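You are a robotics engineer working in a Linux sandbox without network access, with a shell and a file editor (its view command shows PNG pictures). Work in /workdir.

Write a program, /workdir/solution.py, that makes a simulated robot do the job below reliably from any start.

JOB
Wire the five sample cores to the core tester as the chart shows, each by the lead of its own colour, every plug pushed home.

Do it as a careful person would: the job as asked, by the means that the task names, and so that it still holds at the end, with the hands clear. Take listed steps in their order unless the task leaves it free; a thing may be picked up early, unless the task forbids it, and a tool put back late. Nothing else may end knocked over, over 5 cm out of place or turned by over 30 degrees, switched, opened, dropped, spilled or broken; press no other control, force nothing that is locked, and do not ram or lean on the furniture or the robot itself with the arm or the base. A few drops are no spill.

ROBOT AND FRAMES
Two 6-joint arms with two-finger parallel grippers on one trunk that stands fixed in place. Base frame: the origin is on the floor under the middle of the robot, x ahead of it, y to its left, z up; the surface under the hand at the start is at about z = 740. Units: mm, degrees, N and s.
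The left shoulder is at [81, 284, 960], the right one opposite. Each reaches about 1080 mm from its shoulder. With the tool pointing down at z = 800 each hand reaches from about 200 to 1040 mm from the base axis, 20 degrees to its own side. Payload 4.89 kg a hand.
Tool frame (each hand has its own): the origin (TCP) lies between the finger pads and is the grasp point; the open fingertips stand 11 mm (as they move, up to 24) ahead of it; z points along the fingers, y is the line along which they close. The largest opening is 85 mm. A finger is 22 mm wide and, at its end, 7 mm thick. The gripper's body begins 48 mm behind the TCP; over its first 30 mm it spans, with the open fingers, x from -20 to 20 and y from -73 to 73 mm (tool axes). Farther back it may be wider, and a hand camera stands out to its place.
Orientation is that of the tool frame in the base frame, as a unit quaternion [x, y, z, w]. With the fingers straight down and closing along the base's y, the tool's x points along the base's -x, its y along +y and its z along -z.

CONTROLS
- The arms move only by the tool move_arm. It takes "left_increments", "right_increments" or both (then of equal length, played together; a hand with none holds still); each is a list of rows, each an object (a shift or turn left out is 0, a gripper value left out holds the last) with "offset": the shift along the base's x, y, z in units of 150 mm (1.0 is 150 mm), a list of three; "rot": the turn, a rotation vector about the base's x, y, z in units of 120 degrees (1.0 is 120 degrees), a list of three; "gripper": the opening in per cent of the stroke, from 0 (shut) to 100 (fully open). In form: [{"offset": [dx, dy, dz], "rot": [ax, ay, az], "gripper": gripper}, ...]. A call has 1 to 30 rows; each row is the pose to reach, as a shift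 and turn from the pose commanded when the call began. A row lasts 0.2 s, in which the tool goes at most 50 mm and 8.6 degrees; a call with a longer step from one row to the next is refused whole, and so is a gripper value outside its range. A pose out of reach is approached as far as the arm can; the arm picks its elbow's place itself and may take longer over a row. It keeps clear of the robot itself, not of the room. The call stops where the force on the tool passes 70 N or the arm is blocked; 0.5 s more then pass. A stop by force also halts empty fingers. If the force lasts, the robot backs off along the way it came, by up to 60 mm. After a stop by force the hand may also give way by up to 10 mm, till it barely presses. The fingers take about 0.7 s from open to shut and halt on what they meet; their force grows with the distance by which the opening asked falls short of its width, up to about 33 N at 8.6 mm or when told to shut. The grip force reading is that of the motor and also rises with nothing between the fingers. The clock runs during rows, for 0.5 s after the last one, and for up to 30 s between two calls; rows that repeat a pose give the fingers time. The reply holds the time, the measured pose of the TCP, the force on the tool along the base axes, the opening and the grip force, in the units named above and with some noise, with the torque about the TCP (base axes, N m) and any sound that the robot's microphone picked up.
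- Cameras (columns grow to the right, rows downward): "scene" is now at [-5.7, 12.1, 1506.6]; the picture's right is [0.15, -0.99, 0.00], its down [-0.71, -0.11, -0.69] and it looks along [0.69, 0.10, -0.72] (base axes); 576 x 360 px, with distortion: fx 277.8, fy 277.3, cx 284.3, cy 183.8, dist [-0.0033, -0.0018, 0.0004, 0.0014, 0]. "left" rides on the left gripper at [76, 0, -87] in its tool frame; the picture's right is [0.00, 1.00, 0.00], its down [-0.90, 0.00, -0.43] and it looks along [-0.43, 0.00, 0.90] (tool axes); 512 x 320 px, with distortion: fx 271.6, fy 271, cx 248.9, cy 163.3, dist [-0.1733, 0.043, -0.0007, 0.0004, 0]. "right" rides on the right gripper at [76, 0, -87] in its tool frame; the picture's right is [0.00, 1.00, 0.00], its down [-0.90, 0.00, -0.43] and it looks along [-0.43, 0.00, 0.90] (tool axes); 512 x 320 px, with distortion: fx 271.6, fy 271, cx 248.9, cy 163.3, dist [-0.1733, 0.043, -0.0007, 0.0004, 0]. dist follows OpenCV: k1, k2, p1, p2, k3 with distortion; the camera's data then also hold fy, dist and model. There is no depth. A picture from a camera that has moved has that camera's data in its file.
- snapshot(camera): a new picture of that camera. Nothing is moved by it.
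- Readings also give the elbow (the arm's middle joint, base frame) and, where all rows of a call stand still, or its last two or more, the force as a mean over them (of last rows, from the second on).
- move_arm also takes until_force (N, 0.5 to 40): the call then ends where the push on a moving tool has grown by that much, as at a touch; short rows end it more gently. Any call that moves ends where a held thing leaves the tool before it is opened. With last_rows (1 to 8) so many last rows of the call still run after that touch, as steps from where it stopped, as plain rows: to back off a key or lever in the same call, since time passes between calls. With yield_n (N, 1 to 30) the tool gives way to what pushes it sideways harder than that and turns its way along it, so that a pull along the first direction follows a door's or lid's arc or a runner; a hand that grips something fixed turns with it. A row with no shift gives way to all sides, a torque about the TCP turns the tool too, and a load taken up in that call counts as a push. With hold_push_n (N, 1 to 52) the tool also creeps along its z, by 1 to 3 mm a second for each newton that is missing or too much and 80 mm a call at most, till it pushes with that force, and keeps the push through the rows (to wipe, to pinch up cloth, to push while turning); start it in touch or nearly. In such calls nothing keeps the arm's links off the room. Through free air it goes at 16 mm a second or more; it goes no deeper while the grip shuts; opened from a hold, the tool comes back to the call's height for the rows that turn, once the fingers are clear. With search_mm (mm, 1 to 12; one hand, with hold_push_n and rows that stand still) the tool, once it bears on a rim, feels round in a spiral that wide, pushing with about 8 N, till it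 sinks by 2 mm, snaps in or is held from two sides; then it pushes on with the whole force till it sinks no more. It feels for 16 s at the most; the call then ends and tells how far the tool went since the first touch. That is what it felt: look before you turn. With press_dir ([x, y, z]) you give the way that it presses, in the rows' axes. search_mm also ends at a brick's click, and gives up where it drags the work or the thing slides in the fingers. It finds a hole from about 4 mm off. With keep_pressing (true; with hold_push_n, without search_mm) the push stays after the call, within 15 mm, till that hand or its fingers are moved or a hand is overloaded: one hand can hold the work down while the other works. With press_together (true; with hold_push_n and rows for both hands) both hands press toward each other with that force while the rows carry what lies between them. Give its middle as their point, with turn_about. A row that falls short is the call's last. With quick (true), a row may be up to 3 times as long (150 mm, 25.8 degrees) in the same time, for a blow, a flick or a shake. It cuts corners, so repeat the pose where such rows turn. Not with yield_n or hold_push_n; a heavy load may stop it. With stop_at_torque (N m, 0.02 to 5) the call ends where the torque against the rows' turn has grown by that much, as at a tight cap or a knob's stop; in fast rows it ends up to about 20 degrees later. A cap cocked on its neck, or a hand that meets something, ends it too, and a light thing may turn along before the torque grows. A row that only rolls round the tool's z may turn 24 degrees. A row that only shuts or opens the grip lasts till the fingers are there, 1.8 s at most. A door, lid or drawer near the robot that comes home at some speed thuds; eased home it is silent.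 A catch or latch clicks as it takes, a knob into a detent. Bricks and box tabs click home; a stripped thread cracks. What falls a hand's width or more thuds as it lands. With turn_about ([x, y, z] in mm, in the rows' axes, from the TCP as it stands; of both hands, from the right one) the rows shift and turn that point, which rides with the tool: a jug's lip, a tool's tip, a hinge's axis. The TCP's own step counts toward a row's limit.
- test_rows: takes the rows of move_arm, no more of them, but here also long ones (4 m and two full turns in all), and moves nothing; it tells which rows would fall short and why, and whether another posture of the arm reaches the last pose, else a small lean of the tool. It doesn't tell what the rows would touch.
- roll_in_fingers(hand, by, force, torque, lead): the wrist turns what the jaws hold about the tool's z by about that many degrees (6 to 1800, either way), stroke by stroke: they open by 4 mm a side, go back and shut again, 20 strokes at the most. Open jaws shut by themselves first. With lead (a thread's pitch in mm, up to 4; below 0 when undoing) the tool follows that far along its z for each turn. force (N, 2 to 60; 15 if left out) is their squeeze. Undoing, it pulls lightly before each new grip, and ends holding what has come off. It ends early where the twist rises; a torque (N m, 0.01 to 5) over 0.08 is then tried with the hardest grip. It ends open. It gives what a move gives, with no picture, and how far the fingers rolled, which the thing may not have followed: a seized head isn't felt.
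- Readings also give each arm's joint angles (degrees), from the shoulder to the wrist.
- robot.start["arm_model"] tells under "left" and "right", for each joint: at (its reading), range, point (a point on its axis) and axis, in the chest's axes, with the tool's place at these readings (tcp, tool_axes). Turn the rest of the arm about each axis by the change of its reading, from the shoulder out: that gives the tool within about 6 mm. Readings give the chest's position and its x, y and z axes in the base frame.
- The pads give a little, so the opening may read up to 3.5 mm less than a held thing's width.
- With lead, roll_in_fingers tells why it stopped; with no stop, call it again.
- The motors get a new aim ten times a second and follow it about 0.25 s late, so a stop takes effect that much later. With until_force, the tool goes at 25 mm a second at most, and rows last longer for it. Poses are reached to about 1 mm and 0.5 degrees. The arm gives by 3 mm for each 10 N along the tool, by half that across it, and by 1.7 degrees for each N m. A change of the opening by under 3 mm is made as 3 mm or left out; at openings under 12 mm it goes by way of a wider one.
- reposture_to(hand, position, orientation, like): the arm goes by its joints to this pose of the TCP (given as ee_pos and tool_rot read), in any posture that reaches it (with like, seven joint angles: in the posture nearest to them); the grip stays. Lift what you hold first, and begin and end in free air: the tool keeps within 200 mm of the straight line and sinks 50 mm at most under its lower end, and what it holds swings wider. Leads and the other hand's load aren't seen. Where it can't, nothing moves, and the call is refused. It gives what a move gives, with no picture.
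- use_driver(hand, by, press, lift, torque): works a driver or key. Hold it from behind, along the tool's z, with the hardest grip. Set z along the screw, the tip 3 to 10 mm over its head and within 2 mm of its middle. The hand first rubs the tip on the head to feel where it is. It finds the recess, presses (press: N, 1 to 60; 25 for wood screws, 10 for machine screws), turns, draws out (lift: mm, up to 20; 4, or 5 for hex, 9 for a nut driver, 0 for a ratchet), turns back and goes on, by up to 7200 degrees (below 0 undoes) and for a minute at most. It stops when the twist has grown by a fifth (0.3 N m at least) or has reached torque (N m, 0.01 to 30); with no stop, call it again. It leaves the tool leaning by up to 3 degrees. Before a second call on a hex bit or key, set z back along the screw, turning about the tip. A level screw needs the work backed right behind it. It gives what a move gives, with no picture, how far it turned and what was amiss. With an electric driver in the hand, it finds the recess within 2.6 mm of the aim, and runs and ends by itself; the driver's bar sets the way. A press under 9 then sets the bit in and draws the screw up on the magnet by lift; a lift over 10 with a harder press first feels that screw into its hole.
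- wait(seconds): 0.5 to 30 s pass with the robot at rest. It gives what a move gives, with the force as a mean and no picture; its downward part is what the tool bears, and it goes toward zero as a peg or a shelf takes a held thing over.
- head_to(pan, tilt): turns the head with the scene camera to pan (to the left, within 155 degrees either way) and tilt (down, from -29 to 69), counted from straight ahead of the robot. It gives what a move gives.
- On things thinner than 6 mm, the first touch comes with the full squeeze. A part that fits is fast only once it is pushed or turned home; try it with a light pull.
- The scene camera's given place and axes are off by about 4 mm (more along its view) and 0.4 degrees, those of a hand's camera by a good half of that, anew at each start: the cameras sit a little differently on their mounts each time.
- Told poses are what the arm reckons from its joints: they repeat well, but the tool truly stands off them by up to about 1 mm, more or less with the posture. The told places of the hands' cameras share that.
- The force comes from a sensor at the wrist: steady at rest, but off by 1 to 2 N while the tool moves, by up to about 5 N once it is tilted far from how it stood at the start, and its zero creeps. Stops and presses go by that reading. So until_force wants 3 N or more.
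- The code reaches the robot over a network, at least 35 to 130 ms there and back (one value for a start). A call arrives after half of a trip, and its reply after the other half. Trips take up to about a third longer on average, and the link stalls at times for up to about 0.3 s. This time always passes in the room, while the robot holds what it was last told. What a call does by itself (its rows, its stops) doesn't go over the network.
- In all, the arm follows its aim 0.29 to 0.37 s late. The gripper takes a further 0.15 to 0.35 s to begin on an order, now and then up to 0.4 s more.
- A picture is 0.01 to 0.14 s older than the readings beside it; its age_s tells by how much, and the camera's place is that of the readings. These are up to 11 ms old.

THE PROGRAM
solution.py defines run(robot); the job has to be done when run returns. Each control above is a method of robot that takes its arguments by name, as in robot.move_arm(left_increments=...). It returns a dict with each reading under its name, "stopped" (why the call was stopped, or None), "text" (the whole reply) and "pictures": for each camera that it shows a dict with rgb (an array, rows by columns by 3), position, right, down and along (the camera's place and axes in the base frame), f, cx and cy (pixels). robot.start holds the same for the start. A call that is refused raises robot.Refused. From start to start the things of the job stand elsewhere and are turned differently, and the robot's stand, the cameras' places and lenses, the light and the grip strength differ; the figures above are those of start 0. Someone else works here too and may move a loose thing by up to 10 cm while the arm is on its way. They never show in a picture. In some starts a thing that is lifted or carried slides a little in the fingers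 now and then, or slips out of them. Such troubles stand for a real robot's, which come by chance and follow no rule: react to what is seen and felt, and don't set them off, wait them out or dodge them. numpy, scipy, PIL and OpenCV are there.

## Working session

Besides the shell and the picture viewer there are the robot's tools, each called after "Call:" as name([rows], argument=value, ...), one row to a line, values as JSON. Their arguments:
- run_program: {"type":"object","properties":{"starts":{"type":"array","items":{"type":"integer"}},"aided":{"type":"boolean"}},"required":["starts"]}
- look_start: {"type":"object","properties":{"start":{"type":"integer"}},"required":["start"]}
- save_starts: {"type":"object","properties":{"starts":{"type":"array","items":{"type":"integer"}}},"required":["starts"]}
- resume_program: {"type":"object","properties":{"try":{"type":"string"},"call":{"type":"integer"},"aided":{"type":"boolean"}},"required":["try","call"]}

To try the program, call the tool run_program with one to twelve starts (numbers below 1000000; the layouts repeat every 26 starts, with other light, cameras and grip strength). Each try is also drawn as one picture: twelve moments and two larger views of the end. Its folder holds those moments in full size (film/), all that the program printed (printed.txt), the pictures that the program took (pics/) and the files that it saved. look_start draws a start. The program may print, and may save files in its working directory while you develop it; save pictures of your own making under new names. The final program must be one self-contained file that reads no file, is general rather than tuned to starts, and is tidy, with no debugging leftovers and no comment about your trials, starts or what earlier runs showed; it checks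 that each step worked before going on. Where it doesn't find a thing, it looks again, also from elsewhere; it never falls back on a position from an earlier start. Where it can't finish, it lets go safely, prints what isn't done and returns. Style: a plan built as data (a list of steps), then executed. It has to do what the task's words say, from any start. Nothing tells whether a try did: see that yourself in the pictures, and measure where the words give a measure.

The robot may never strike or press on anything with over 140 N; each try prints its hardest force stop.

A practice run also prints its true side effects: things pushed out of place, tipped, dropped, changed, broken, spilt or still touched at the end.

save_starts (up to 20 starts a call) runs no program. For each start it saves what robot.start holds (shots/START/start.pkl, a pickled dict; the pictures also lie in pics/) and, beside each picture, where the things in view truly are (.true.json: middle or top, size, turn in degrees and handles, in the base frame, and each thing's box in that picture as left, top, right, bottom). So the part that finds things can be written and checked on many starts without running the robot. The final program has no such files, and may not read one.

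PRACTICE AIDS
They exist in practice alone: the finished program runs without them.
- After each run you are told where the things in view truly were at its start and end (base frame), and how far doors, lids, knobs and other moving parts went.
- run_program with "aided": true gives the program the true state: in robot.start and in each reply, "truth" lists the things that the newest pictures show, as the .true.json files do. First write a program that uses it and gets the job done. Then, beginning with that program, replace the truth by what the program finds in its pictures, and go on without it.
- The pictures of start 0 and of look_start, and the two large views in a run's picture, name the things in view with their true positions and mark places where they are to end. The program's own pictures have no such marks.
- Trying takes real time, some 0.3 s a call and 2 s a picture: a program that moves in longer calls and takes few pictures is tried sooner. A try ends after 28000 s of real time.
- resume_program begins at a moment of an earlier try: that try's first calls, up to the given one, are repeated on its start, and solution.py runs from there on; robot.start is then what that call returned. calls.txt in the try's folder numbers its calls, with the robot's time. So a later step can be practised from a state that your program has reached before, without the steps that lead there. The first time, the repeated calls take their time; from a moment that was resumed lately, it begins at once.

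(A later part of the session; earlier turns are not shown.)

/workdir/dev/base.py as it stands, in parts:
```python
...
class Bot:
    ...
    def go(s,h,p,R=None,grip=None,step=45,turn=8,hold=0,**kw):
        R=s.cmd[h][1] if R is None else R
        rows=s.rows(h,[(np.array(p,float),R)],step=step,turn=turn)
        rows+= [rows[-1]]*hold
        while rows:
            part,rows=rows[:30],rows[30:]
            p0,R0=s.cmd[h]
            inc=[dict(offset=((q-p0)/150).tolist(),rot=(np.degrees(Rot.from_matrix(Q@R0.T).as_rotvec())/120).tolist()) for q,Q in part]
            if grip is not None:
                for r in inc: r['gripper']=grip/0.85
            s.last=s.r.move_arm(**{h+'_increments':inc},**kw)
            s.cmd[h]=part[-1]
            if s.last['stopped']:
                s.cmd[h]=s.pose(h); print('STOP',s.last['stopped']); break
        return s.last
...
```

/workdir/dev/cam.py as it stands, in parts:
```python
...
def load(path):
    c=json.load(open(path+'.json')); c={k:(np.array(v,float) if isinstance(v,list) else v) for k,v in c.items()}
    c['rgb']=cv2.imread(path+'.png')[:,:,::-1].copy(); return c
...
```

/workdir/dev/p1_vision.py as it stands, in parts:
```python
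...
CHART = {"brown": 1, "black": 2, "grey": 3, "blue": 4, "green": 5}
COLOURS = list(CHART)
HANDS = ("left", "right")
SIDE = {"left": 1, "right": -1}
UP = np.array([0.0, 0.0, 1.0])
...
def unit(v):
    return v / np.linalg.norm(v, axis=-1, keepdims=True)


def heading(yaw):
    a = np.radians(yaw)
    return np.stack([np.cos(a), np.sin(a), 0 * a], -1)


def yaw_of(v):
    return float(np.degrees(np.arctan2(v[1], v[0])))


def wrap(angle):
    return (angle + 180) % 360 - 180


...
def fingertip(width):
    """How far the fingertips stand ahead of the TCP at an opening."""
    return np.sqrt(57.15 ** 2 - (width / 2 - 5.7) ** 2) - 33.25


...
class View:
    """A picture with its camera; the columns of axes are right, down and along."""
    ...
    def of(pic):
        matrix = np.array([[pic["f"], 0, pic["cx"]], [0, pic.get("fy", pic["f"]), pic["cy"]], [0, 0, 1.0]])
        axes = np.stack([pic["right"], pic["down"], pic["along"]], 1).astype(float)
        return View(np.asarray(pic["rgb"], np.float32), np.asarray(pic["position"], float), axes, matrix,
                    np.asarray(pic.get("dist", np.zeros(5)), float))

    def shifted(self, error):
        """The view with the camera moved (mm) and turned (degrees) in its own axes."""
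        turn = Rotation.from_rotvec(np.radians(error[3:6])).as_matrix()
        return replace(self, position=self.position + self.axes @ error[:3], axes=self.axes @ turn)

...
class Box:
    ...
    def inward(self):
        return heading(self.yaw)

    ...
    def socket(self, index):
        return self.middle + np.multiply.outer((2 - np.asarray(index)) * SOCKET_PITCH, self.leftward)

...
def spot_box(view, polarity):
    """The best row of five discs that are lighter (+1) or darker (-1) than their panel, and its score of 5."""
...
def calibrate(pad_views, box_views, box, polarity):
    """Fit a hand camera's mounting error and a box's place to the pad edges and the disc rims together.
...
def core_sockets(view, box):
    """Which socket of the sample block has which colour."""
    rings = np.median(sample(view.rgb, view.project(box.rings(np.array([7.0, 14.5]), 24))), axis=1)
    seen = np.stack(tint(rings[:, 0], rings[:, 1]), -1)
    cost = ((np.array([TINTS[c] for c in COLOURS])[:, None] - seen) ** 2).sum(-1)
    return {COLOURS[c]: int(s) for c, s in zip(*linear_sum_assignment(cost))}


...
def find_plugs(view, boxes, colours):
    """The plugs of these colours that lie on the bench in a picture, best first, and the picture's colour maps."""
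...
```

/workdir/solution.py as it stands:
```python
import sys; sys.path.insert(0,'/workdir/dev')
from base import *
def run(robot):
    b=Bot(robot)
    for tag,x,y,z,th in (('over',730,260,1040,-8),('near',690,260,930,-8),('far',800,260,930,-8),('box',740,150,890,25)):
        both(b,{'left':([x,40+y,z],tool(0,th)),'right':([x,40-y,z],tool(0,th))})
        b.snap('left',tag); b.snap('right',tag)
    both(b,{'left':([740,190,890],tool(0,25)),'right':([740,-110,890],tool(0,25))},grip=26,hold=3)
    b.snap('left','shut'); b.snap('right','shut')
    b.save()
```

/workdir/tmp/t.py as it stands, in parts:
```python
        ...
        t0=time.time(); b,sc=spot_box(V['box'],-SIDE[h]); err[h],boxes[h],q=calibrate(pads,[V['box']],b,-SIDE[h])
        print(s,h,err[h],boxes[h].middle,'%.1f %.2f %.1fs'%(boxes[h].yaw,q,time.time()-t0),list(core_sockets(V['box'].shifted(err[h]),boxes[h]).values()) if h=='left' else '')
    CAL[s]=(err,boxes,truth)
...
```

View /workdir/start0/pics/000_scene.png

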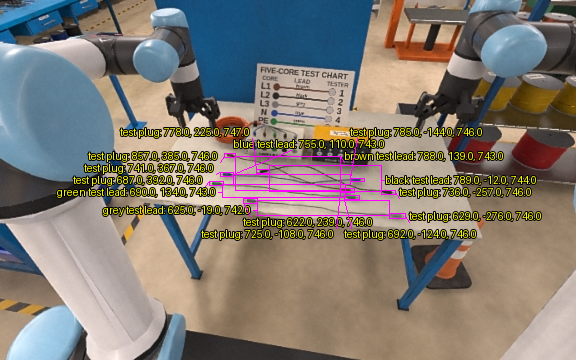

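```bash
cd /workdir && ls runs/005_start0 runs/005_start0/pics runs/005_start0/film; cat runs/005_start0/calls.txt; cat runs/005_start0/printed.txt | head -100; cat shots/0/pics/000_scene.true.json | head -c 3000; cat tmp/up.py tmp/grid.py
```

```text
runs/005_start0:
calls.txt
film
film.png
log.pkl
pics
printed.txt
solution.py

runs/005_start0/film:
00_0s.png
01_7s.png
02_20s.png
03_26s.png
04_32s.png
05_44s.png
06_51s.png
07_57s.png
08_63s.png
09_69s.png
10_74s.png
11_74s.png

runs/005_start0/pics:
000_left.json
000_left.png
000_right.json
000_right.png
000_scene.json
000_scene.png
024_right.json
024_right.png
027_right.json
027_right.png
031_left.json
031_left.png
033_left.json
033_left.png
035_left.json
035_left.png
037_left.json
037_left.png
040_left.json
040_left.png
041_scene.json
041_scene.png
043_left.json
043_left.png
045_right.json
045_right.png
048_left.json
048_left.png
049_right.json
049_right.png
056_left.json
056_left.png
057_right.json
057_right.png
062_left.json
062_left.png
063_right.json
063_right.png
068_left.json
068_left.png
069_right.json
069_right.png
073_left.json
073_left.png
074_right.json
074_right.png
075_scene.json
075_scene.png
1 3.9 s move_arm
2 6.6 s move_arm
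3 7.6 s wait
4 8.6 s move_arm
5 10.3 s move_arm
6 13.0 s move_arm
7 14.1 s wait
8 15.0 s move_arm
9 17.1 s move_arm
10 19.6 s move_arm
11 20.7 s wait
12 21.6 s move_arm
13 23.3 s move_arm
14 25.9 s move_arm
15 26.9 s wait
16 27.8 s move_arm
17 31.6 s move_arm
18 35.1 s move_arm
19 35.1 s snapshot
20 38.3 s move_arm
21 38.3 s snapshot
22 41.9 s move_arm
23 43.6 s move_arm
24 43.6 s snapshot
25 45.4 s move_arm
26 45.4 s snapshot
27 46.8 s move_arm
28 46.8 s snapshot
29 48.1 s move_arm
30 48.2 s snapshot
31 51.3 s move_arm
32 51.4 s snapshot
33 51.4 s snapshot
34 53.1 s move_arm
35 53.2 s snapshot
36 55.9 s move_arm
37 56.0 s snapshot
38 57.1 s move_arm
39 57.2 s snapshot
40 57.2 s snapshot
41 58.4 s move_arm
42 59.5 s move_arm
43 60.6 s move_arm
44 61.8 s move_arm
45 62.9 s move_arm
46 63.0 s snapshot
47 63.0 s snapshot
48 64.1 s move_arm
49 65.3 s move_arm
50 66.4 s move_arm
51 67.5 s move_arm
52 67.6 s snapshot
53 67.6 s snapshot
54 68.8 s move_arm
55 69.9 s move_arm
56 71.0 s move_arm
57 71.1 s snapshot
58 71.1 s snapshot
59 72.9 s move_arm
60 74.0 s move_arm
61 74.1 s snapshot
62 74.1 s snapshot
63 74.2 s snapshot
STOP stopped in row 11 (left hand): the force on the tool changed by as much as was asked; the commanded pose now lies on the row's line, as far along as the tool got
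touch 13 0 6.6 [660.6, 480.3, 763.9] F [0.3, -0.2, 1.3] M [0.0, 0.05, 0.0] w 13.2 0.4 stopped in row 11 (left hand): the force on the tool changed by as much as was asked; the commanded pose now lies on the row's line, as far along as the tool got []
  rest 7.6 [660.6, 480.3, 764.0] F [0.3, -0.2, 0.4] M [0.02, 0.06, 0.01] w 13.2 0.0 None []
STOP stopped in row 11 (left hand): the force on the tool changed by as much as was asked; the commanded pose now lies on the row's line, as far along as the tool got
touch 28 0 13.0 [659.6, 479.7, 763.0] F [0.4, -0.3, 1.2] M [0.01, 0.08, 0.0] w 28.4 0.1 stopped in row 11 (left hand): the force on the tool changed by as much as was asked; the commanded pose now lies on the row's line, as far along as the tool got []
  rest 14.1 [659.6, 479.8, 763.1] F [0.6, 0.1, 0.6] M [-0.01, 0.08, -0.01] w 28.4 0.1 None []
STOP stopped in row 10 (left hand): the force on the tool changed by as much as was asked; the commanded pose now lies on the row's line, as far along as the tool got
touch 13 20 19.6 [659.7, 479.5, 766.1] F [0.0, 0.2, 0.8] M [-0.03, -0.01, 0.0] w 13.2 0.0 stopped in row 10 (left hand): the force on the tool changed by as much as was asked; the commanded pose now lies on the row's line, as far along as the tool got []
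  rest 20.7 [659.7, 479.5, 766.1] F [-0.2, -0.2, 0.4] M [0.0, -0.02, 0.01] w 13.2 0.1 None []
STOP stopped in row 10 (left hand): the force on the tool changed by as much as was asked; the commanded pose now lies on the row's line, as far along as the tool got
touch 28 20 25.9 [660.1, 480.2, 765.5] F [0.0, -0.1, 0.7] M [0.0, 0.0, 0.02] w 28.1 0.1 stopped in row 10 (left hand): the force on the tool changed by as much as was asked; the commanded pose now lies on the row's line, as far along as the tool got []
  rest 26.9 [660.1, 480.2, 765.5] F [0.0, -0.2, 0.3] M [0.0, 0.01, 0.01] w 28.1 0.1 None []
down 45.4 [687.0, 379.6, 766.8] F [0.0, -0.2, 0.4] M [0.01, -0.02, 0.0] w 28.1 0.0 None []
grip 46.8 [687.0, 379.6, 766.7] F [0.1, -0.1, 0.5] M [-0.02, 0.01, 0.01] w 12.9 33.2 None []
[([622.0, 239.0, 746.0], 90, 123.0), ([629.0, -276.0, 746.0], 90, 4.0), ([688.0, 392.0, 747.0], 91, 3.0), ([692.0, -124.0, 746.0], 90, 180.0), ([857.0, 385.0, 746.0], 90, -12.0), ([725.0, -108.0, 746.0], 90, 176.0), ([741.0, 367.0, 746.0], 90, -177.0), ([785.0, -144.0, 746.0], 90, 7.0), ([778.0, 225.0, 747.0], 88, 11.0), ([736.0, -257.0, 746.0], 90, 176.0)]
lift 48.1 [687.0, 379.6, 826.5] F [-0.5, -0.1, -0.7] M [0.03, -0.08, -0.03] w 12.9 32.8 None []
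[([622.0, 239.0, 746.0], 90, 123.0), ([629.0, -276.0, 746.0], 90, 4.0), ([688.0, 392.0, 807.0], 91, 3.0), ([691.0, -117.0, 747.0], 90, 179.0), ([857.0, 385.0, 746.0], 90, -12.0), ([725.0, -108.0, 746.0], 90, 176.0), ([741.0, 367.0, 746.0], 90, -177.0), ([785.0, -144.0, 746.0], 90, 7.0), ([778.0, 225.0, 747.0], 88, 11.0), ([736.0, -257.0, 746.0], 90, 176.0)]
inhand [-4.97650010e+00  2.82015623e-15  2.34619927e+01]
[([622.0, 239.0, 747.0], 90, 9.0), ([629.0, -277.0, 747.0], 90, 10.0), ([787.0, 194.0, 824.0], 91, -86.0), ([692.0, -165.0, 747.0], 90, -173.0), ([857.0, 385.0, 746.0], 90, -12.0), ([725.0, -108.0, 746.0], 90, 176.0), ([741.0, 367.0, 746.0], 90, -177.0), ([785.0, -144.0, 746.0], 90, 7.0), ([778.0, 225.0, 747.0], 88, 11.0), ([736.0, -257.0, 746.0], 90, 176.0)]
[([622.0, 240.0, 747.0], 90, 9.0), ([629.0, -277.0, 747.0], 90, 10.0), ([837.0, 194.0, 784.0], 91, -86.0), ([696.0, -165.0, 747.0], 90, -169.0), ([857.0, 385.0, 746.0], 90, -12.0), ([725.0, -108.0, 746.0], 90, 176.0), ([741.0, 367.0, 746.0], 90, -177.0), ([785.0, -144.0, 746.0], 90, 7.0), ([778.0, 225.0, 747.0], 88, 11.0), ([736.0, -257.0, 746.0], 90, 176.0)]
ins 0 58.4 [833.8, 194.8, 804.0] F [-0.3, 0.8, -0.1] M [-0.12, -0.03, -0.01] w 12.9 32.8 None []
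ins -2 59.5 [836.0, 194.9, 803.9] F [-0.2, 0.2, -0.3] M [-0.05, -0.03, 0.02] w 12.9 32.6 None []
ins -4 60.6 [837.3, 194.6, 804.4] F [-4.0, 1.7, 0.9] M [-0.06, -0.09, 0.05] w 12.9 32.8 None []
ins -6 61.8 [839.5, 195.0, 804.6] F [-4.5, 3.3, 1.1] M [0.01, -0.05, 0.12] w 12.9 32.7 None []
ins -8 62.9 [840.5, 195.0, 804.7] F [-6.3, 2.8, 1.1] M [-0.03, -0.04, 0.08] w 12.9 32.7 None []
[([622.0, 240.0, 747.0], 90, 9.0), ([629.0, -277.0, 747.0], 90, 10.0), ([853.0, 195.0, 785.0], 91, -86.0), ([696.0, -165.0, 747.0], 90, -165.0), ([857.0, 385.0, 746.0], 90, -12.0), ([725.0, -108.0, 746.0], 90, 176.0), ([741.0, 367.0, 746.0], 90, -177.0), ([785.0, -144.0, 746.0], 90, 7.0), ([778.0, 225.0, 747.0], 88, 11.0), ([736.0, -257.0, 746.0], 90, 176.0)]
ins -10 64.1 [843.1, 195.3, 804.7] F [-3.9, 2.5, 1.4] M [-0.05, -0.04, 0.06] w 12.9 32.8 None []
ins -12 65.3 [844.4, 195.2, 804.8] F [-8.0, 2.2, 1.7] M [0.0, 0.03, 0.09] w 12.9 32.5 None []
ins -14 66.4 [845.3, 195.4, 804.9] F [-12.4, 2.6, 3.3] M [-0.01, 0.05, 0.08] w 12.9 32.8 None []
ins -16 67.5 [846.0, 195.4, 804.9] F [-14.8, 2.8, 3.6] M [-0.02, 0.09, 0.09] w 12.9 33.4 None []
[([622.0, 240.0, 747.0], 90, 9.0), ([629.0, -277.0, 747.0], 90, 10.0), ([859.0, 195.0, 785.0], 90, -87.0), ([696.0, -165.0, 747.0], 90, -165.0), ([857.0, 385.0, 746.0], 90, -12.0), ([725.0, -108.0, 746.0], 90, 176.0), ([741.0, 367.0, 746.0], 90, -177.0), ([785.0, -144.0, 746.0], 90, 7.0), ([778.0, 225.0, 747.0], 88, 11.0), ([736.0, -257.0, 746.0], 90, 176.0)]
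ins -18 68.8 [850.1, 195.2, 804.5] F [-8.4, 3.6, 2.1] M [-0.02, 0.01, 0.1] w 12.9 32.7 None ['heard: snap']
ins -20 69.9 [850.3, 195.3, 804.7] F [-13.7, 2.5, 1.9] M [-0.01, 0.11, 0.06] w 12.9 32.4 None []
ins -22 71.0 [850.4, 195.2, 804.7] F [-22.0, 5.2, 4.0] M [-0.01, 0.22, 0.09] w 12.9 32.2 None []
time_s: 71.0
left_ee_pos: [850.4, 195.2, 804.7]
left_tool_rot: [-0.001, 0.986, 0.002, 0.165]
left_ft_force: [-22.0, 5.2, 4.0]
left_moment: [-0.01, 0.22, 0.09]
left_width: 12.9
left_gripper_force: 32.2
left_joint angles: [7.3, 49.9, 0.0, 76.6, 145.2, 92.7, 7.0]
left_elbow: [381.9, 372.3, 1234.1]
right_ee_pos: [799.0, 19.8, 830.6]
right_tool_rot: [-0.586, 0.768, 0.157, 0.205]
right_ft_force: [0.2, 1.1, 1.4]
right_moment: [-0.23, 0.04, -0.01]
right_width: 85.1
right_gripper_force: 0.0
right_joint angles: [14.6, 52.5, 0.0, 69.2, 137.6, 64.4, -56.4]
right_elbow: [383.9, -327.8, 1219.1]
left joints allow a turn about the tool's z of: [180.0, -160.0]
chest position: [-0.4, 0.0, 959.9]
chest axes: [[1.0, 0.0, 0.0006], [0.0, 1.0, -0.0001], [-0.0006, 0.0001, 1.0]]
head pan, tilt: [8.5, 46.1]
[([622.0, 240.0, 747.0], 90, 9.0), ([629.0, -277.0, 747.0], 90, 10.0), ([863.0, 195.0, 785.0], 91, -86.0), ([696.0, -165.0, 747.0], 90, -164.0), ([857.0, 385.0, 746.0], 90, -12.0), ([725.0, -108.0, 746.0], 90, 176.0), ([741.0, 367.0, 746.0], 90, -177.0), ([785.0, -144.0, 746.0], 90, 7.0), ([778.0, 225.0, 747.0], 88, 11.0), ([736.0, -257.0, 746.0], 90, 176.0)]
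open 72.9 [850.5, 195.2, 804.2] F [-0.6, 0.2, -0.3] M [-0.06, -0.09, 0.02] w 27.7 0.1 None []
[([622.0, 240.0, 747.0], 90, 9.0), ([629.0, -277.0, 747.0], 90, 10.0), ([863.0, 195.0, 785.0], 90, -87.0), ([696.0, -165.0, 747.0], 90, -164.0), ([857.0, 385.0, 746.0], 90, -12.0), ([725.0, -108.0, 746.0], 90, 176.0), ([741.0, 367.0, 746.0], 90, -177.0), ([785.0, -144.0, 746.0], 90, 7.0), ([778.0, 225.0, 747.0], 88, 11.0), ([736.0, -257.0, 746.0], 90, 176.0)]
{"time_s": 0.0, "things": [{"name": "grey test lead", "centre": [625.0, -19.0, 742.0], "corners": [[622.0, 215.0, 746.0], [629.0, -252.0, 746.0], [629.0, -252.0, 746.0], [622.0, 215.0, 746.0]], "top_z": 746.0, "box": [257, 200, 389, 215]}, {"name": "test plug", "centre": [622.0, 239.0, 746.0], "size": [13.0, 13.0, 52.0], "yaw": 123.0, "tilt": 90, "foot_top_z": [740.0, 753.0], "box": [243, 198, 257, 203]}, {"name": "test plug", "centre": [629.0, -276.0, 746.0], "size": [13.0, 13.0, 52.0], "yaw": 4.0, "tilt": 90, "foot_top_z": [740.0, 753.0], "box": [389, 213, 405, 218]}, {"name": "green test lead", "centre": [690.0, 134.0, 743.0], "corners": [[687.0, 368.0, 746.0], [691.0, -100.0, 746.0], [691.0, -100.0, 746.0], [687.0, 368.0, 746.0]], "top_z": 746.0, "box": [222, 184, 345, 197]}, {"name": "test plug", "centre": [687.0, 392.0, 746.0], "size": [13.0, 13.0, 52.0], "yaw": 1.0, "tilt": 90, "foot_top_z": [739.0, 754.0], "box": [209, 181, 223, 185]}, {"name": "test plug", "centre": [692.0, -124.0, 746.0], "size": [13.0, 13.0, 52.0], "yaw": 180.0, "tilt": 90, "foot_top_z": [739.0, 754.0], "box": [344, 195, 359, 199]}, {"name": "brown test lead", "centre": [788.0, 139.0, 743.0], "corners": [[726.0, -84.0, 746.0], [726.0, -84.0, 746.0], [852.0, 362.0, 746.0], [852.0, 362.0, 746.0]], "top_z": 746.0, "box": [235, 156, 340, 190]}, {"name":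 "test plug", "centre": [857.0, 385.0, 746.0], "size": [13.0, 13.0, 52.0], "yaw": -12.0, "tilt": 90, "foot_top_z": [739.0, 754.0], "box": [224, 153, 235, 157]}, {"name": "test plug", "centre": [725.0, -108.0, 746.0], "size": [13.0, 13.0, 52.0], "yaw": 176.0, "tilt": 90, "foot_top_z": [739.0, 754.0], "box": [340, 188, 354, 192]}, {"name": "blue test lead", "centre": [755.0, 110.0, 743.0], "corners": [[743.0, 343.0, 746.0], [782.0, -121.0, 746.0], [782.0, -121.0, 746.0], [743.0, 343.0, 746.0]], "top_z": 746.0, "box": [233, 174, 350, 184]}, {"name": "test plug", "centre": [741.0, 367.0, 746.0], "size": [13.0, 13.0, 52.0], "yaw": -177.0, "tilt": 90, "foot_top_z": [739.0, 754.0], "box": [220, 172, 233, 176]}, {"name": "test plug", "centre": [785.0, -144.0, 746.0], "size": [13.0, 13.0, 52.0], "yaw": 7.0, "tilt": 90, "foot_top_z": [739.0, 754.0], "box": [350, 178, 364, 181]}, {"name": "black test lead", "centre": [789.0, -12.0, 744.0], "corners": [[737.0, -233.0, 746.0], [737.0, -233.0, 746.0], [788.0, 204.0, 747.0], [788.0, 204.0, 747.0]], "top_z": 747.0, "box": [269, 165, 381, 191]}, {"name": "test plug", "centre": [778.0, 225.0, 747.0], "size": [13.0, 13.0, 52.0], "yaw": 11.0, "tilt": 88, "foot_top_z": [738.0, 755.0], "box": [256, 169, 269, 173]}, {"name": "test plug", "centre": [736.0, -257.0, 746.0], "size": [13.0, 13.0, 52.0], "yaw": 176.0, "tilt": 90, "foot_top_z": [739.0, 754.0], "box": [381, 190, 395, 194]}]}import sys,cv2
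# up.py in out scale [x0 y0 x1 y1]
im=cv2.imread(sys.argv[1]); s=float(sys.argv[3])
if len(sys.argv)>4:
    x0,y0,x1,y1=map(int,sys.argv[4:8]); im=im[y0:y1,x0:x1]
cv2.imwrite(sys.argv[2],cv2.resize(im,None,fx=s,fy=s,interpolation=cv2.INTER_CUBIC))
import sys,cv2,numpy as np,glob
# grid.py out cols scale files...
out,cols,sc=sys.argv[1],int(sys.argv[2]),float(sys.argv[3]); ims=[]
for f in sys.argv[4:]:
    im=cv2.imread(f); im=cv2.resize(im,(int(512*sc),int(320*sc)),interpolation=cv2.INTER_CUBIC if sc>=1 else cv2.INTER_AREA); cv2.putText(im,f.split('/')[-1][:-4],(5,18),0,.6,(0,255,255),2); ims.append(im)
while len(ims)%cols: ims.append(ims[0]*0)
cv2.imwrite(out,np.vstack([np.hstack(ims[i:i+cols]) for i in range(0,len(ims),cols)]))
```

```bash
cd /workdir && python tmp/grid.py tmp/a.png 2 1.8 runs/005_start0/pics/{031_left,033_left,035_left,037_left,040_left,043_left}.png && python tmp/up.py runs/006_start0/pics/000_scene.png tmp/b.png 5 200 55 400 175
```

```text
(no output)
```

View /workdir/tmp/a.png

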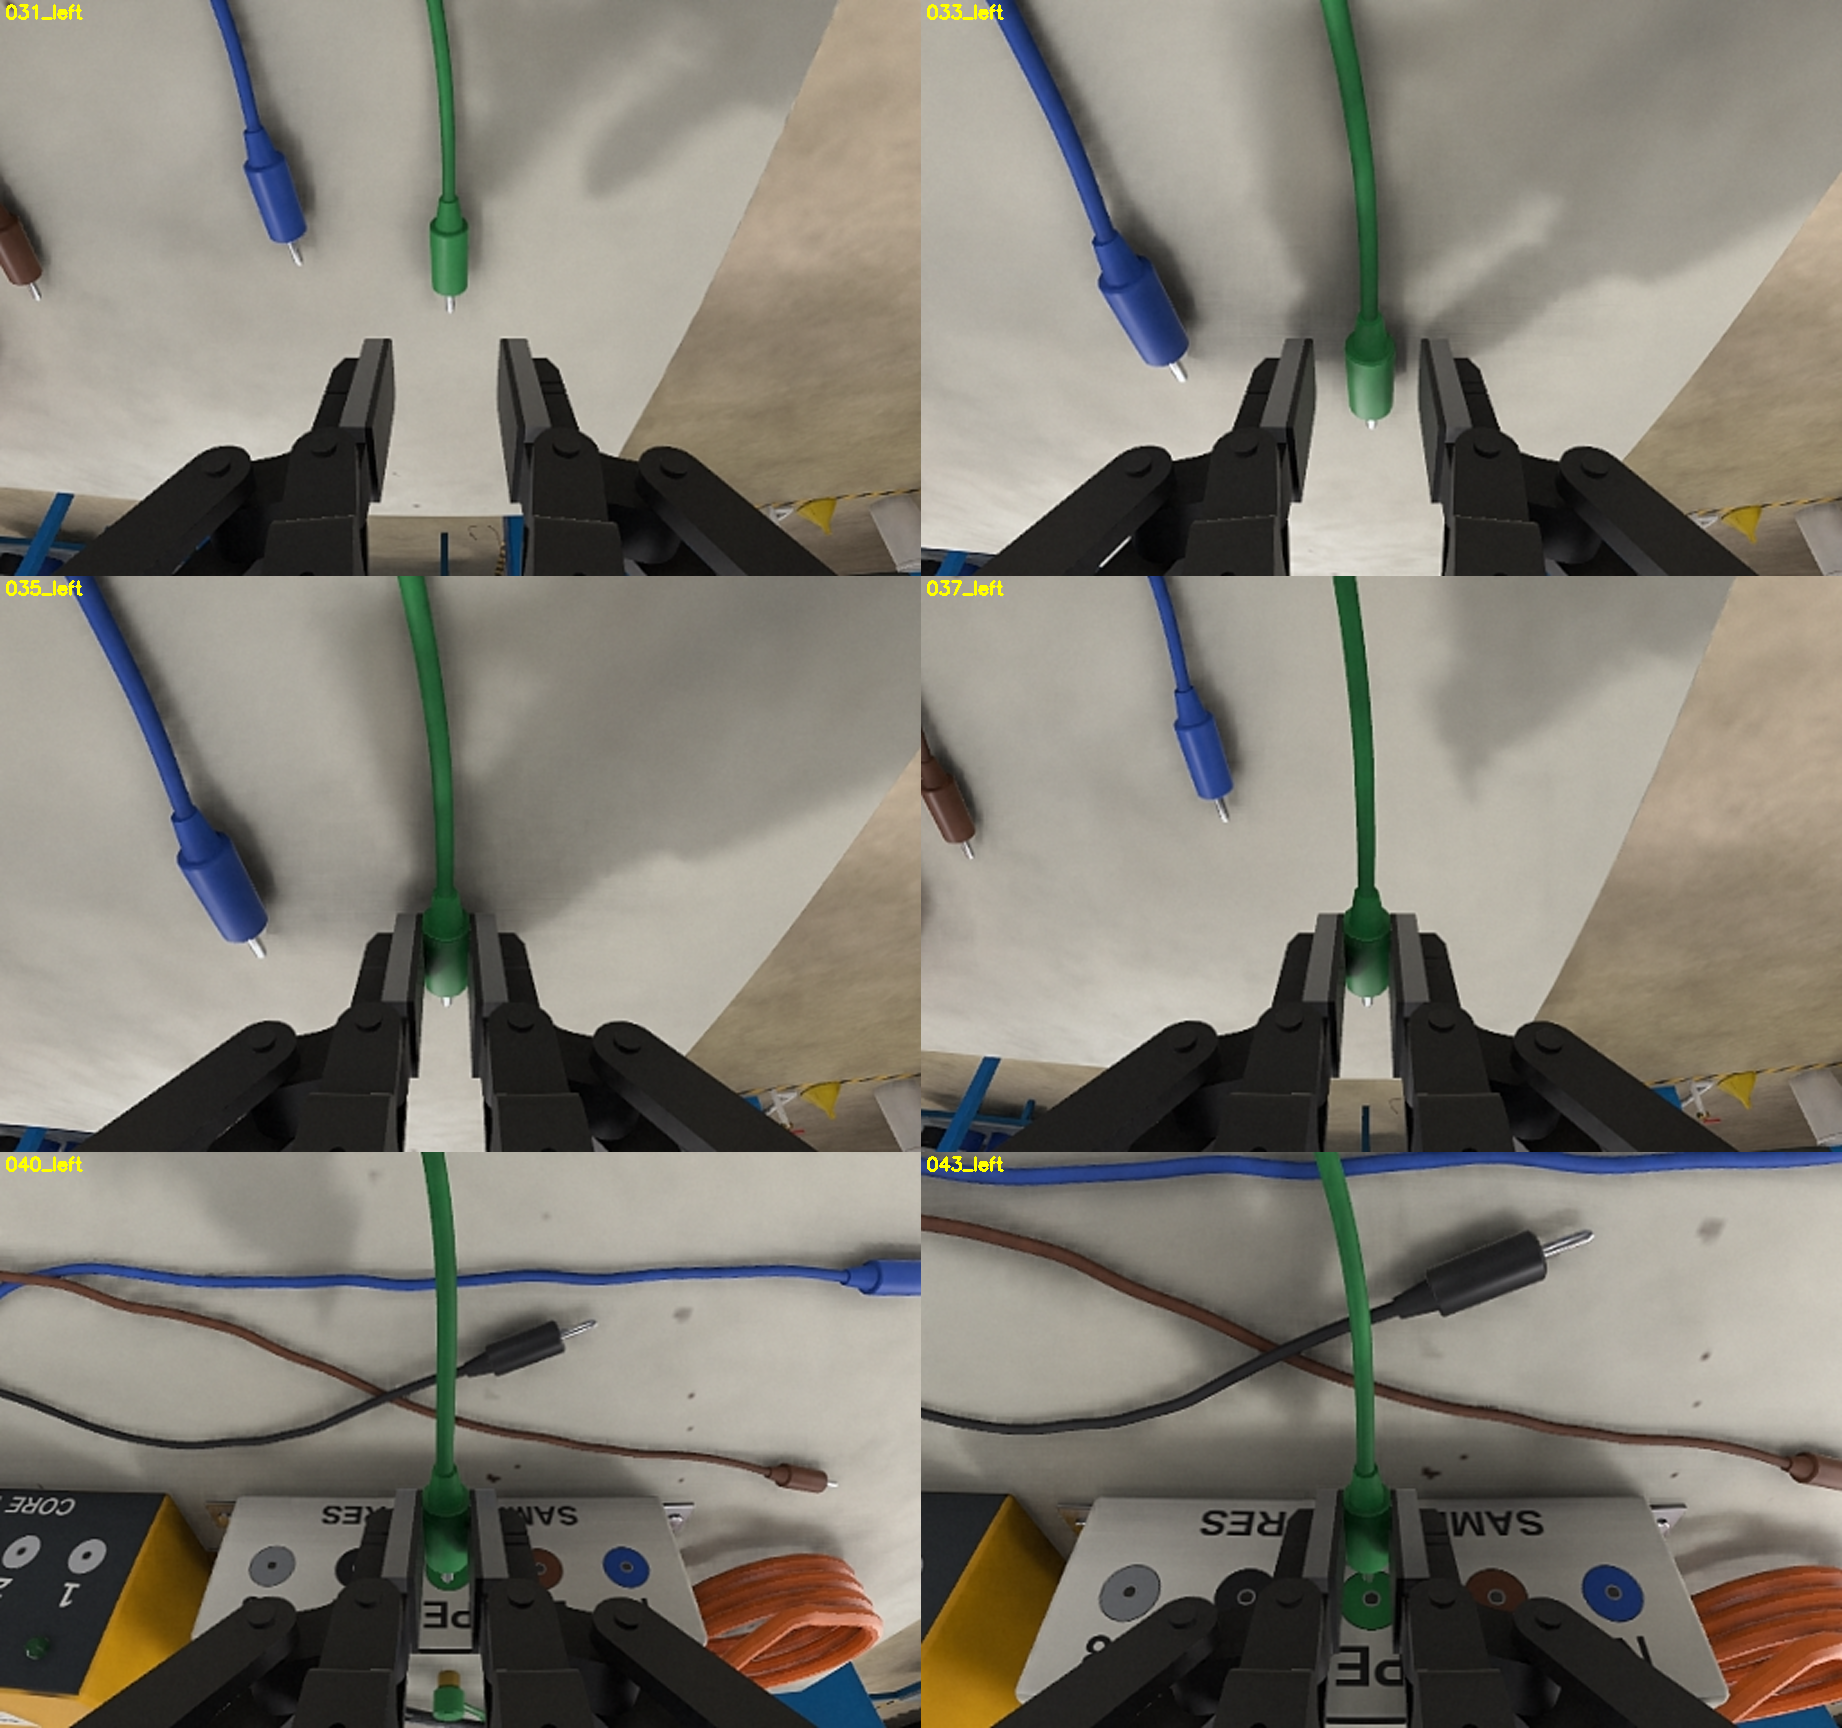

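View /workdir/tmp/b.png

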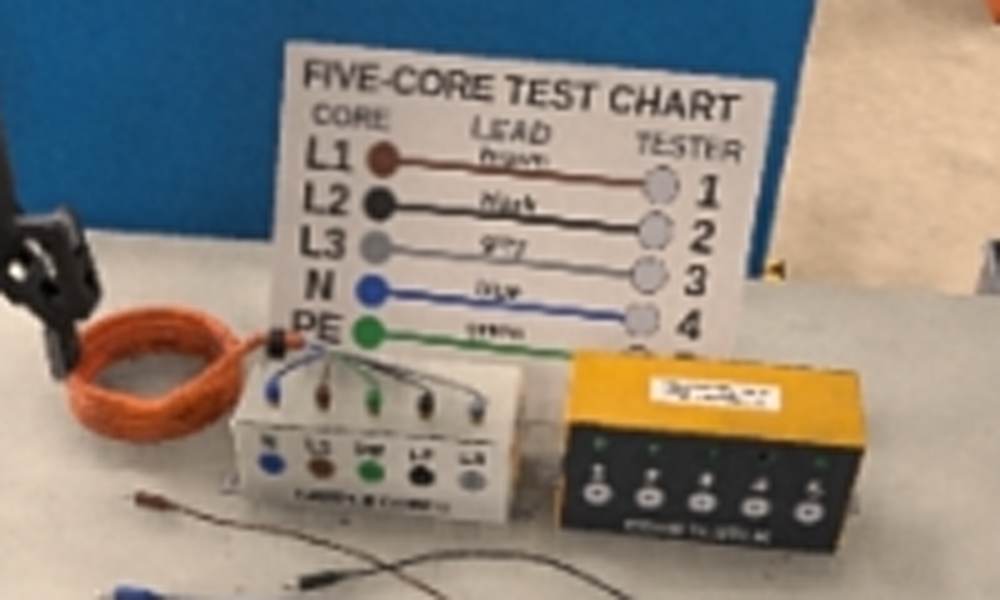

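```bash
cd /workdir && df -h . | tail -1 && python - <<'E'
import pickle
d=pickle.load(open('shots/0/start.pkl','rb'))
for h in ('left','right'):
    m=d['arm_model'][h]; print(h,type(m), m.keys() if isinstance(m,dict) else '')
    for j in (m['joints'] if 'joints' in m else m): print('  ',j)
print(d.keys()); print({k:(v if k!='rgb' else v.shape) for k,v in d['pictures']['left'].items()})
E
```

```text
/dev/vda        252G  1.7G   80G   2% /
left <class 'dict'> dict_keys(['at', 'range', 'point', 'axis', 'slides', 'tcp', 'tool_axes'])
   at
   range
   point
   axis
   slides
   tcp
   tool_axes
right <class 'dict'> dict_keys(['at', 'range', 'point', 'axis', 'slides', 'tcp', 'tool_axes'])
   at
   range
   point
   axis
   slides
   tcp
   tool_axes
dict_keys(['stopped', 'text', 'time_s', 'left_ee_pos', 'left_tool_rot', 'left_ft_force', 'left_moment', 'left_width', 'left_gripper_force', 'left_joint angles', 'left_elbow', 'right_ee_pos', 'right_tool_rot', 'right_ft_force', 'right_moment', 'right_width', 'right_gripper_force', 'right_joint angles', 'right_elbow', 'chest position', 'chest axes', 'head pan, tilt', 'pictures', 'arm_model'])
{'position': array([ 568.5,  376.6, 1126.1]), 'right': array([-3.e-04,  1.e+00, -1.e-04]), 'down': array([9.037e-01, 3.000e-04, 4.283e-01]), 'along': array([ 0.4283,  0.    , -0.9037]), 'f': 271.6, 'cx': 248.9, 'cy': 163.3, 'fy': 271.0, 'dist': array([-0.1733,  0.043 , -0.0007,  0.0004,  0.    ]), 'model': 'radial', 'age_s': 0.03, 'rgb': (320, 512, 3)}
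```

```bash
cd /workdir && python - <<'E'
import pickle
d=pickle.load(open('shots/0/start.pkl','rb'))
for h in ('left','right'):
    m=d['arm_model'][h]; print(h,m['at'],m['range'])
E
cat > dev/p2_motion.py <<'E'


# ---------------------------------------------------------------- the robot

class Setback(Exception):
    """A step did not work out."""


@dataclass(frozen=True)
class Pose:
    """A pose of the TCP. Pitch tips the fingers forward along the yaw; roll turns about that heading."""
    position: np.ndarray
    yaw: float = 0.0
    pitch: float = 0.0
    roll: float = 0.0

    @property
    def axes(self):
        turn = Rotation.from_euler("ZXY", [self.yaw, self.roll, -self.pitch], degrees=True)
        return turn.as_matrix() * [-1, 1, -1]

    @property
    def angles(self):
        return np.array([self.yaw, self.pitch, self.roll])

    def moved(self, shift):
        return replace(self, position=self.position + shift)

    def at_height(self, z):
        return self.moved((z - self.position[2]) * UP)

    def toward(self, other, share):
        return Pose(self.position + share * (other.position - self.position),
                    *(self.angles + share * (other.angles - self.angles)))


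def wrist_yaw(hand, yaw):
    """A heading as an angle within the turn that this hand uses."""
    return wrap(yaw - 45 * SIDE[hand]) + 45 * SIDE[hand]


class Rig:
    """The two hands and their cameras."""

    def __init__(self, robot):
        self.robot, self.readings = robot, robot.start
        self.camera_error = {hand: np.zeros(6) for hand in HANDS}

    def pose(self, hand):
        axes = Rotation.from_quat(self.readings[hand + "_tool_rot"]).as_matrix() * [-1, 1, -1]
        yaw, roll, pitch = Rotation.from_matrix(axes).as_euler("ZXY", degrees=True)
        return Pose(np.array(self.readings[hand + "_ee_pos"], float), wrist_yaw(hand, yaw), -pitch, roll)

    def width(self, hand):
        return self.readings[hand + "_width"]

    def force(self, hand):
        return np.array(self.readings[hand + "_ft_force"], float)

    def move(self, paths, opening=None, stride=40.0, rest=0, **options):
        """Take hands through their lists of poses together; returns why the robot stopped, or None."""
        ways = {hand: [self.pose(hand), *path] for hand, path in paths.items()}
        rows = {hand: [] for hand in ways}
        for legs in zip(*(zip(way, way[1:]) for way in ways.values())):
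            count = max(max(np.linalg.norm(b.position - a.position) / stride, np.abs(b.angles - a.angles).sum() / 8)
                        for a, b in legs)
            shares = np.linspace(0, 1, int(count) + 2)[1:]
            for hand, (a, b) in zip(ways, legs):
                rows[hand] += [a.toward(b, share) for share in shares]
        rows = {hand: poses + poses[-1:] * rest for hand, poses in rows.items()}
        origins = {hand: way[0] for hand, way in ways.items()}
        for first in range(0, max(map(len, rows.values())), 30):
            parts = {hand: poses[first:first + 30] for hand, poses in rows.items()}
            self.readings = self.robot.move_arm(**options, **{
                hand + "_increments": [self.row(origins[hand], pose, opening) for pose in part]
                for hand, part in parts.items()})
            if self.readings["stopped"]:
                return self.readings["stopped"]
            origins = {hand: part[-1] for hand, part in parts.items()}
        return None

    @staticmethod
    def row(origin, pose, opening):
        turn = Rotation.from_matrix(pose.axes @ origin.axes.T).as_rotvec(degrees=True)
        row = {"offset": ((pose.position - origin.position) / 150).tolist(), "rot": (turn / 120).tolist()}
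        return row if opening is None else {**row, "gripper": opening / 0.85}

    def travel(self, paths, **options):
        """A move through free air, which has to arrive."""
        stopped = self.move(paths, **options)
        if stopped:
            raise Setback(stopped)
        for hand, path in paths.items():
            if np.linalg.norm(self.pose(hand).position - path[-1].position) > 12:
                raise Setback(f"the {hand} hand fell short")

    def set_opening(self, hands, opening):
        self.move({hand: [self.pose(hand)] for hand in hands}, opening=opening, rest=4)

    def heard_snap(self):
        return any(line.startswith("heard") and "snap" in line for line in self.readings["text"].splitlines())

    def look(self, hand):
        picture = self.robot.snapshot(camera=hand)["pictures"][hand]
        return View.of(picture).shifted(self.camera_error[hand])

    def look_in_tool_frame(self, hand):
        view, pose = self.look(hand), self.pose(hand)
        return replace(view, position=(view.position - pose.position) @ pose.axes, axes=pose.axes.T @ view.axes)
E
cat > dev/spy.py <<'E'
"""Practice only: records every call with the truth."""
import pickle, time, numpy as np
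class Spy:
    def __init__(s,robot):
        s._r=robot; s.log=[]; s.start=robot.start; s.Refused=robot.Refused; s.n=0; s.truth=robot.start.get('truth'); s.last=robot.start
    def __getattr__(s,name):
        f=getattr(s._r,name)
        def call(**kw):
            r=f(**kw); s.n+=1
            e={k:v for k,v in r.items() if k!='pictures'}
            if 'truth' in r: s.truth=r['truth']
            if name!='snapshot': s.last=r
            s.log.append(dict(n=s.n,name=name,kw=kw,reply=e,notes=[]))
            return r
        return call
    def note(s,*a,**k):
        s.log[-1]['notes'].append((a,k))
    def plugs(s):
        return plugs_of(s.truth)
    def save(s): pickle.dump(s.log,open('spy.pkl','wb'))
def plugs_of(truth):
    out=[]
    if not truth: return out
    if isinstance(truth,dict): truth=truth['things']
    lead=None
    for x in truth:
        if x['name'].endswith('test lead'): lead=x
        elif x['name']=='test plug' and lead:
            P=np.array(x['centre'],float); e=np.array(min(lead['corners'],key=lambda q:np.linalg.norm(q-P)),float)
            out.append((lead['name'].split()[0],P,float(np.degrees(np.arctan2(*(P-e)[1::-1]))),x['tilt']))
    return out
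E
cat > dev/exp1.py <<'E'
import sys; sys.path.insert(0,'/workdir/dev')
exec(open('/workdir/dev/p1_vision.py').read()+open('/workdir/dev/p2_motion.py').read())
from spy import Spy
import pickle
np.set_printoptions(precision=1,suppress=True,linewidth=200)
PITCH=12.
def grip_middle():
    return np.array([11,0,fingertip(13)])+np.array([18,0,5.0])@Pose(0,0,PITCH).axes
def holding(middle,yaw,m=None):
    m=grip_middle() if m is None else m
    p=Pose(np.zeros(3),yaw,PITCH); return p.moved(middle-p.axes@m)
def P(x,y,z,*a): return Pose(np.array([x,y,z],float),*a)
def calib(rig):
    rig.travel({h:[P(660,40+SIDE[h]*250,900,0,-28)] for h in HANDS})
    pads={h:[(rig.look_in_tool_frame(h),rig.width(h))] for h in HANDS}
    rig.set_opening(HANDS,26)
    for h in HANDS: pads[h].append((rig.look_in_tool_frame(h),rig.width(h)))
    rig.travel({h:[P(740,40+SIDE[h]*150,890,0,25)] for h in HANDS},opening=85)
    rough={h:spot_box(rig.look(h),-SIDE[h])[0] for h in HANDS}
    views={h:[] for h in HANDS}
    for back,left,z,pitch in ((135,0,890,25),(45,35,860,20),(45,-35,860,20),(60,0,835,35)):
        rig.travel({h:[Pose(b.middle-back*b.inward+left*b.leftward,b.yaw,pitch).at_height(z)] for h,b in rough.items()})
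        for h in HANDS: views[h].append(rig.look(h))
    boxes={}
    pickle.dump((pads,views,rough),open('cal.pkl','wb'))
    for h in HANDS:
        rig.camera_error[h],boxes[h],q=calibrate(pads[h],views[h],rough[h],-SIDE[h])
        print(h,rig.camera_error[h],boxes[h].middle,'%.1f %.2f'%(boxes[h].yaw,q))
    cores=core_sockets(views['left'][0].shifted(rig.camera_error['left']),boxes['left'])
    return boxes,cores
def show(rig,tag,h):
    r=rig.readings; print('  ',tag,h,'#%d'%rig.robot.n,rig.pose(h).position,'F',rig.force(h),'w',rig.width(h),(r['stopped'] or '')[:90],[l for l in r['text'].splitlines() if l.startswith('heard')])
def inhand(rig,h,c):
    p=rig.pose(h); t=min((t for t in rig.robot.plugs() if t[0]==c),key=lambda t:np.linalg.norm(t[1]-p.position))
    print('   inhand',h,(t[1]-p.position)@p.axes,t[3])
def survey(rig,boxes):
    yc=np.mean([b.middle[1] for b in boxes.values()])
    rig.travel({h:[rig.pose(h).at_height(930),P(800,yc+SIDE[h]*230,930,0,-8)] for h in HANDS},opening=26)
    v=[rig.look(h) for h in HANDS]
    rig.travel({h:[P(690,yc+SIDE[h]*230,930,0,-8)] for h in HANDS})
    return v+[rig.look(h) for h in HANDS]
def wire(rig,boxes,cores,c):
    spy=rig.robot
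    T=sorted([t for t in spy.plugs() if t[0]==c],key=lambda t:-t[1][1]); print(c,[(t[1],round(t[2])) for t in T])
    tgt={h:holding(t[1],wrist_yaw(h,t[2])) for h,t in zip(HANDS,T)}
    rig.travel({h:[p.at_height(900),p.moved(45*UP)] for h,p in tgt.items()},opening=26)
    for h in HANDS:
        v=rig.look(h); pl,maps=find_plugs(v,boxes.values(),[c]); t=T[HANDS.index(h)]
        p=min(pl,key=lambda p:np.linalg.norm(p.middle-t[1])); print('   seen',p.middle-t[1],'%.1f %.2f'%(wrap(yaw_of(p.axis)-t[2]),p.score))
        tgt[h]=holding(p.middle,wrist_yaw(h,yaw_of(p.axis)))
    rig.travel({h:[p.moved(18*UP)] for h,p in tgt.items()})
    for h in HANDS:
        rig.move({h:[tgt[h]]},until_force=4); show(rig,'down',h)
    rig.set_opening(HANDS,0)
    for h in HANDS: show(rig,'grip',h); inhand(rig,h,c)
    now={h:rig.pose(h) for h in HANDS}; d=unit(now['left'].position-now['right'].position)
    up={h:now[h].moved(60*UP-8*SIDE[h]*d) for h in HANDS}
    rig.travel({h:[up[h]] for h in HANDS},stride=20)
    for h in HANDS: rig.look(h); inhand(rig,h,c)
    sock={'left':boxes['left'].socket(cores[c]),'right':boxes['right'].socket(CHART[c]-1)}
    pre={h:holding(sock[h]-(26+12)*boxes[h].inward,boxes[h].yaw) for h in HANDS}
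    back=min(0,590-np.mean([p.position[0] for p in up.values()]))
    rig.travel({h:[up[h].moved(np.array([back,0,20])),pre[h].moved(np.array([-200,0,130])),pre[h].moved(np.array([-10,0,130]))] for h in HANDS},stride=25)
    spy.snapshot(camera='scene')
    rig.travel({h:[pre[h].moved(20*UP)] for h in HANDS},stride=20)
    rig.travel({h:[pre[h]] for h in HANDS})
    for h in HANDS:
        b=boxes[h]; rig.look(h); inhand(rig,h,c)
        rig.move({h:[pre[h].moved(19*b.inward)]},until_force=8); show(rig,'probe',h)
        depth=(rig.pose(h).position-pre[h].position)@b.inward-12; print('    depth %.1f'%depth)
        if depth<4:
            rig.look(h)
            rig.move({h:[rig.pose(h)]},hold_push_n=26,search_mm=5,press_dir=b.inward.tolist(),rest=3); show(rig,'search',h); print(rig.readings['text'][:300])
        else:
            rig.move({h:[rig.pose(h)]},hold_push_n=26,press_dir=b.inward.tolist(),rest=8); show(rig,'push',h)
        print('    depth %.1f'%((rig.pose(h).position-pre[h].position)@b.inward-12)); rig.look(h); inhand(rig,h,c)
    rig.set_opening(HANDS,24)
    for h in HANDS: show(rig,'open',h)
    rig.travel({h:[rig.pose(h).moved(np.array([-5,0,70]))] for h in HANDS})
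    print('  ',[(t[1],round(t[2])) for t in spy.plugs() if t[0]==c])
def run(robot):
    spy=Spy(robot); rig=Rig(spy)
    try:
        boxes,cores=calib(rig); todo=list(COLOURS)
        while todo:
            survey(rig,boxes); spy.snapshot(camera='scene')
            c=min(todo,key=lambda c:np.mean([t[1][0] for t in spy.plugs() if t[0]==c])); todo.remove(c)
            wire(rig,boxes,cores,c)
        survey(rig,boxes)
        rig.travel({h:[Pose(b.middle+30*b.inward,b.yaw,-8).at_height(900)] for h,b in boxes.items()})
        for h in HANDS: rig.look(h)
    finally: spy.save()
E
echo "exec(open('/workdir/dev/exp1.py').read())" > solution.py; python -c "
exec(open('solution.py').read()); print(grip_middle(), holding(np.array([700,0,746.5]),0))"
```

```text
left [-8.98, 12.38, 0.0, 91.65, 103.95, 89.96, -8.95] [[-170.0, 170.0], [-95.0, 112.0], [0.0, 0.0], [2.0, 164.0], [-66.0, 273.0], [-170.0, 170.0], [-175.0, 175.0]]
right [-0.37, 14.46, 0.0, 82.0, 96.46, 90.01, -0.37] [[-170.0, 170.0], [-95.0, 112.0], [0.0, 0.0], [2.0, 164.0], [-66.0, 273.0], [-170.0, 170.0], [-175.0, 175.0]]
[-7.6  0.  22.7] Pose(position=array([687.8,   0. , 767.2]), yaw=0, pitch=12.0, roll=0.0)
```

Call:
run_program(starts=[0,21], aided=true)

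```text
start 0: the program crashed; ended at 13 s after 21 calls; force stops 0; side effects: none; picture: runs/007_start0/film.png
truly, at the start (base frame, mm): grey test lead middle [625.0, -19.0, 742.0]; test plug middle [622.0, 239.0, 746.0], turned 123.0 degrees; test plug middle [629.0, -276.0, 746.0], turned 4.0 degrees; green test lead middle [690.0, 134.0, 743.0]; test plug middle [687.0, 392.0, 746.0], turned 1.0 degrees; test plug middle [692.0, -124.0, 746.0], turned 180.0 degrees; brown test lead middle [788.0, 139.0, 743.0]; test plug middle [857.0, 385.0, 746.0], turned -12.0 degrees; test plug middle [725.0, -108.0, 746.0], turned 176.0 degrees; blue test lead middle [755.0, 110.0, 743.0]; test plug middle [741.0, 367.0, 746.0], turned -177.0 degrees; test plug middle [785.0, -144.0, 746.0], turned 7.0 degrees; black test lead middle [789.0, -12.0, 744.0]; test plug middle [778.0, 225.0, 747.0], turned 11.0 degrees; test plug middle [736.0, -257.0, 746.0], turned 176.0 degrees
truly, at the end (base frame, mm): grey test lead middle [625.0, -19.0, 742.0]; test plug middle [622.0, 239.0, 746.0], turned 123.0 degrees; test plug middle [629.0, -276.0, 746.0], turned 4.0 degrees; green test lead middle [690.0, 134.0, 743.0]; test plug middle [687.0, 392.0, 746.0], turned 1.0 degrees; test plug middle [692.0, -124.0, 746.0], turned 180.0 degrees; brown test lead middle [788.0, 139.0, 743.0]; test plug middle [857.0, 385.0, 746.0], turned -12.0 degrees; test plug middle [725.0, -108.0, 746.0], turned 176.0 degrees; blue test lead middle [755.0, 110.0, 743.0]; test plug middle [741.0, 367.0, 746.0], turned -177.0 degrees; test plug middle [785.0, -144.0, 746.0], turned 7.0 degrees; black test lead middle [789.0, -12.0, 744.0]; test plug middle [778.0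, 225.0, 747.0], turned 11.0 degrees; test plug middle [736.0, -257.0, 746.0], turned 176.0 degrees; test chart middle [1117.0, 112.0, 873.0], turned -93.0 degrees
Traceback (most recent call last):
  File "<string>", line 84, in run
  File "<string>", line 25, in calib
_pickle.PicklingError: Can't pickle <class '<run_path>.View'>: import of module '<run_path>' failed

start 21: the program crashed; ended at 14 s after 21 calls; force stops 0; side effects: none; picture: runs/007_start21/film.png
truly, at the start (base frame, mm): grey test lead middle [624.0, 6.0, 742.0]; test plug middle [606.0, 263.0, 746.0], turned 59.0 degrees; test plug middle [641.0, -252.0, 746.0], turned 7.0 degrees; green test lead middle [649.0, 82.0, 743.0]; test plug middle [644.0, 340.0, 746.0], turned 1.0 degrees; test plug middle [651.0, -176.0, 746.0], turned -180.0 degrees; brown test lead middle [725.0, 2.0, 744.0]; test plug middle [801.0, 243.0, 750.0], turned -15.0 degrees; test plug middle [698.0, -254.0, 746.0], turned 175.0 degrees; blue test lead middle [746.0, 93.0, 743.0]; test plug middle [727.0, 351.0, 746.0], turned 3.0 degrees; test plug middle [762.0, -164.0, 746.0], turned -177.0 degrees; black test lead middle [829.0, 23.0, 743.0]; test plug middle [812.0, 280.0, 746.0], turned 4.0 degrees; test plug middle [846.0, -235.0, 746.0], turned -177.0 degrees
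truly, at the end (base frame, mm): grey test lead middle [624.0, 6.0, 742.0]; test plug middle [606.0, 263.0, 746.0], turned 59.0 degrees; test plug middle [641.0, -252.0, 746.0], turned 7.0 degrees; green test lead middle [649.0, 82.0, 743.0]; test plug middle [644.0, 340.0, 746.0], turned 1.0 degrees; test plug middle [651.0, -176.0, 746.0], turned -180.0 degrees; brown test lead middle [725.0, 2.0, 744.0]; test plug middle [801.0, 243.0, 750.0], turned -15.0 degrees; test plug middle [698.0, -254.0, 746.0], turned 175.0 degrees; blue test lead middle [746.0, 93.0, 743.0]; test plug middle [727.0, 351.0, 746.0], turned 3.0 degrees; test plug middle [762.0, -164.0, 746.0], turned -177.0 degrees; black test lead middle [829.0, 23.0, 743.0]; test plug middle [812.0, 280.0, 746.0], turned 4.0 degrees; test plug middle [846.0, -235.0, 746.0], turned -177.0 degrees; test chart middle [1116.0, 50.0, 873.0], turned -85.0 degrees
Traceback (most recent call last):
  File "<string>", line 84, in run
  File "<string>", line 25, in calib
_pickle.PicklingError: Can't pickle <class '<run_path>.View'>: import of module '<run_path>' failed
```

```bash
cd /workdir && cat > solution.py <<'E'
import sys; sys.path.insert(0,'/workdir/dev')
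from exp1 import run
E
```

```text
(no output)
```

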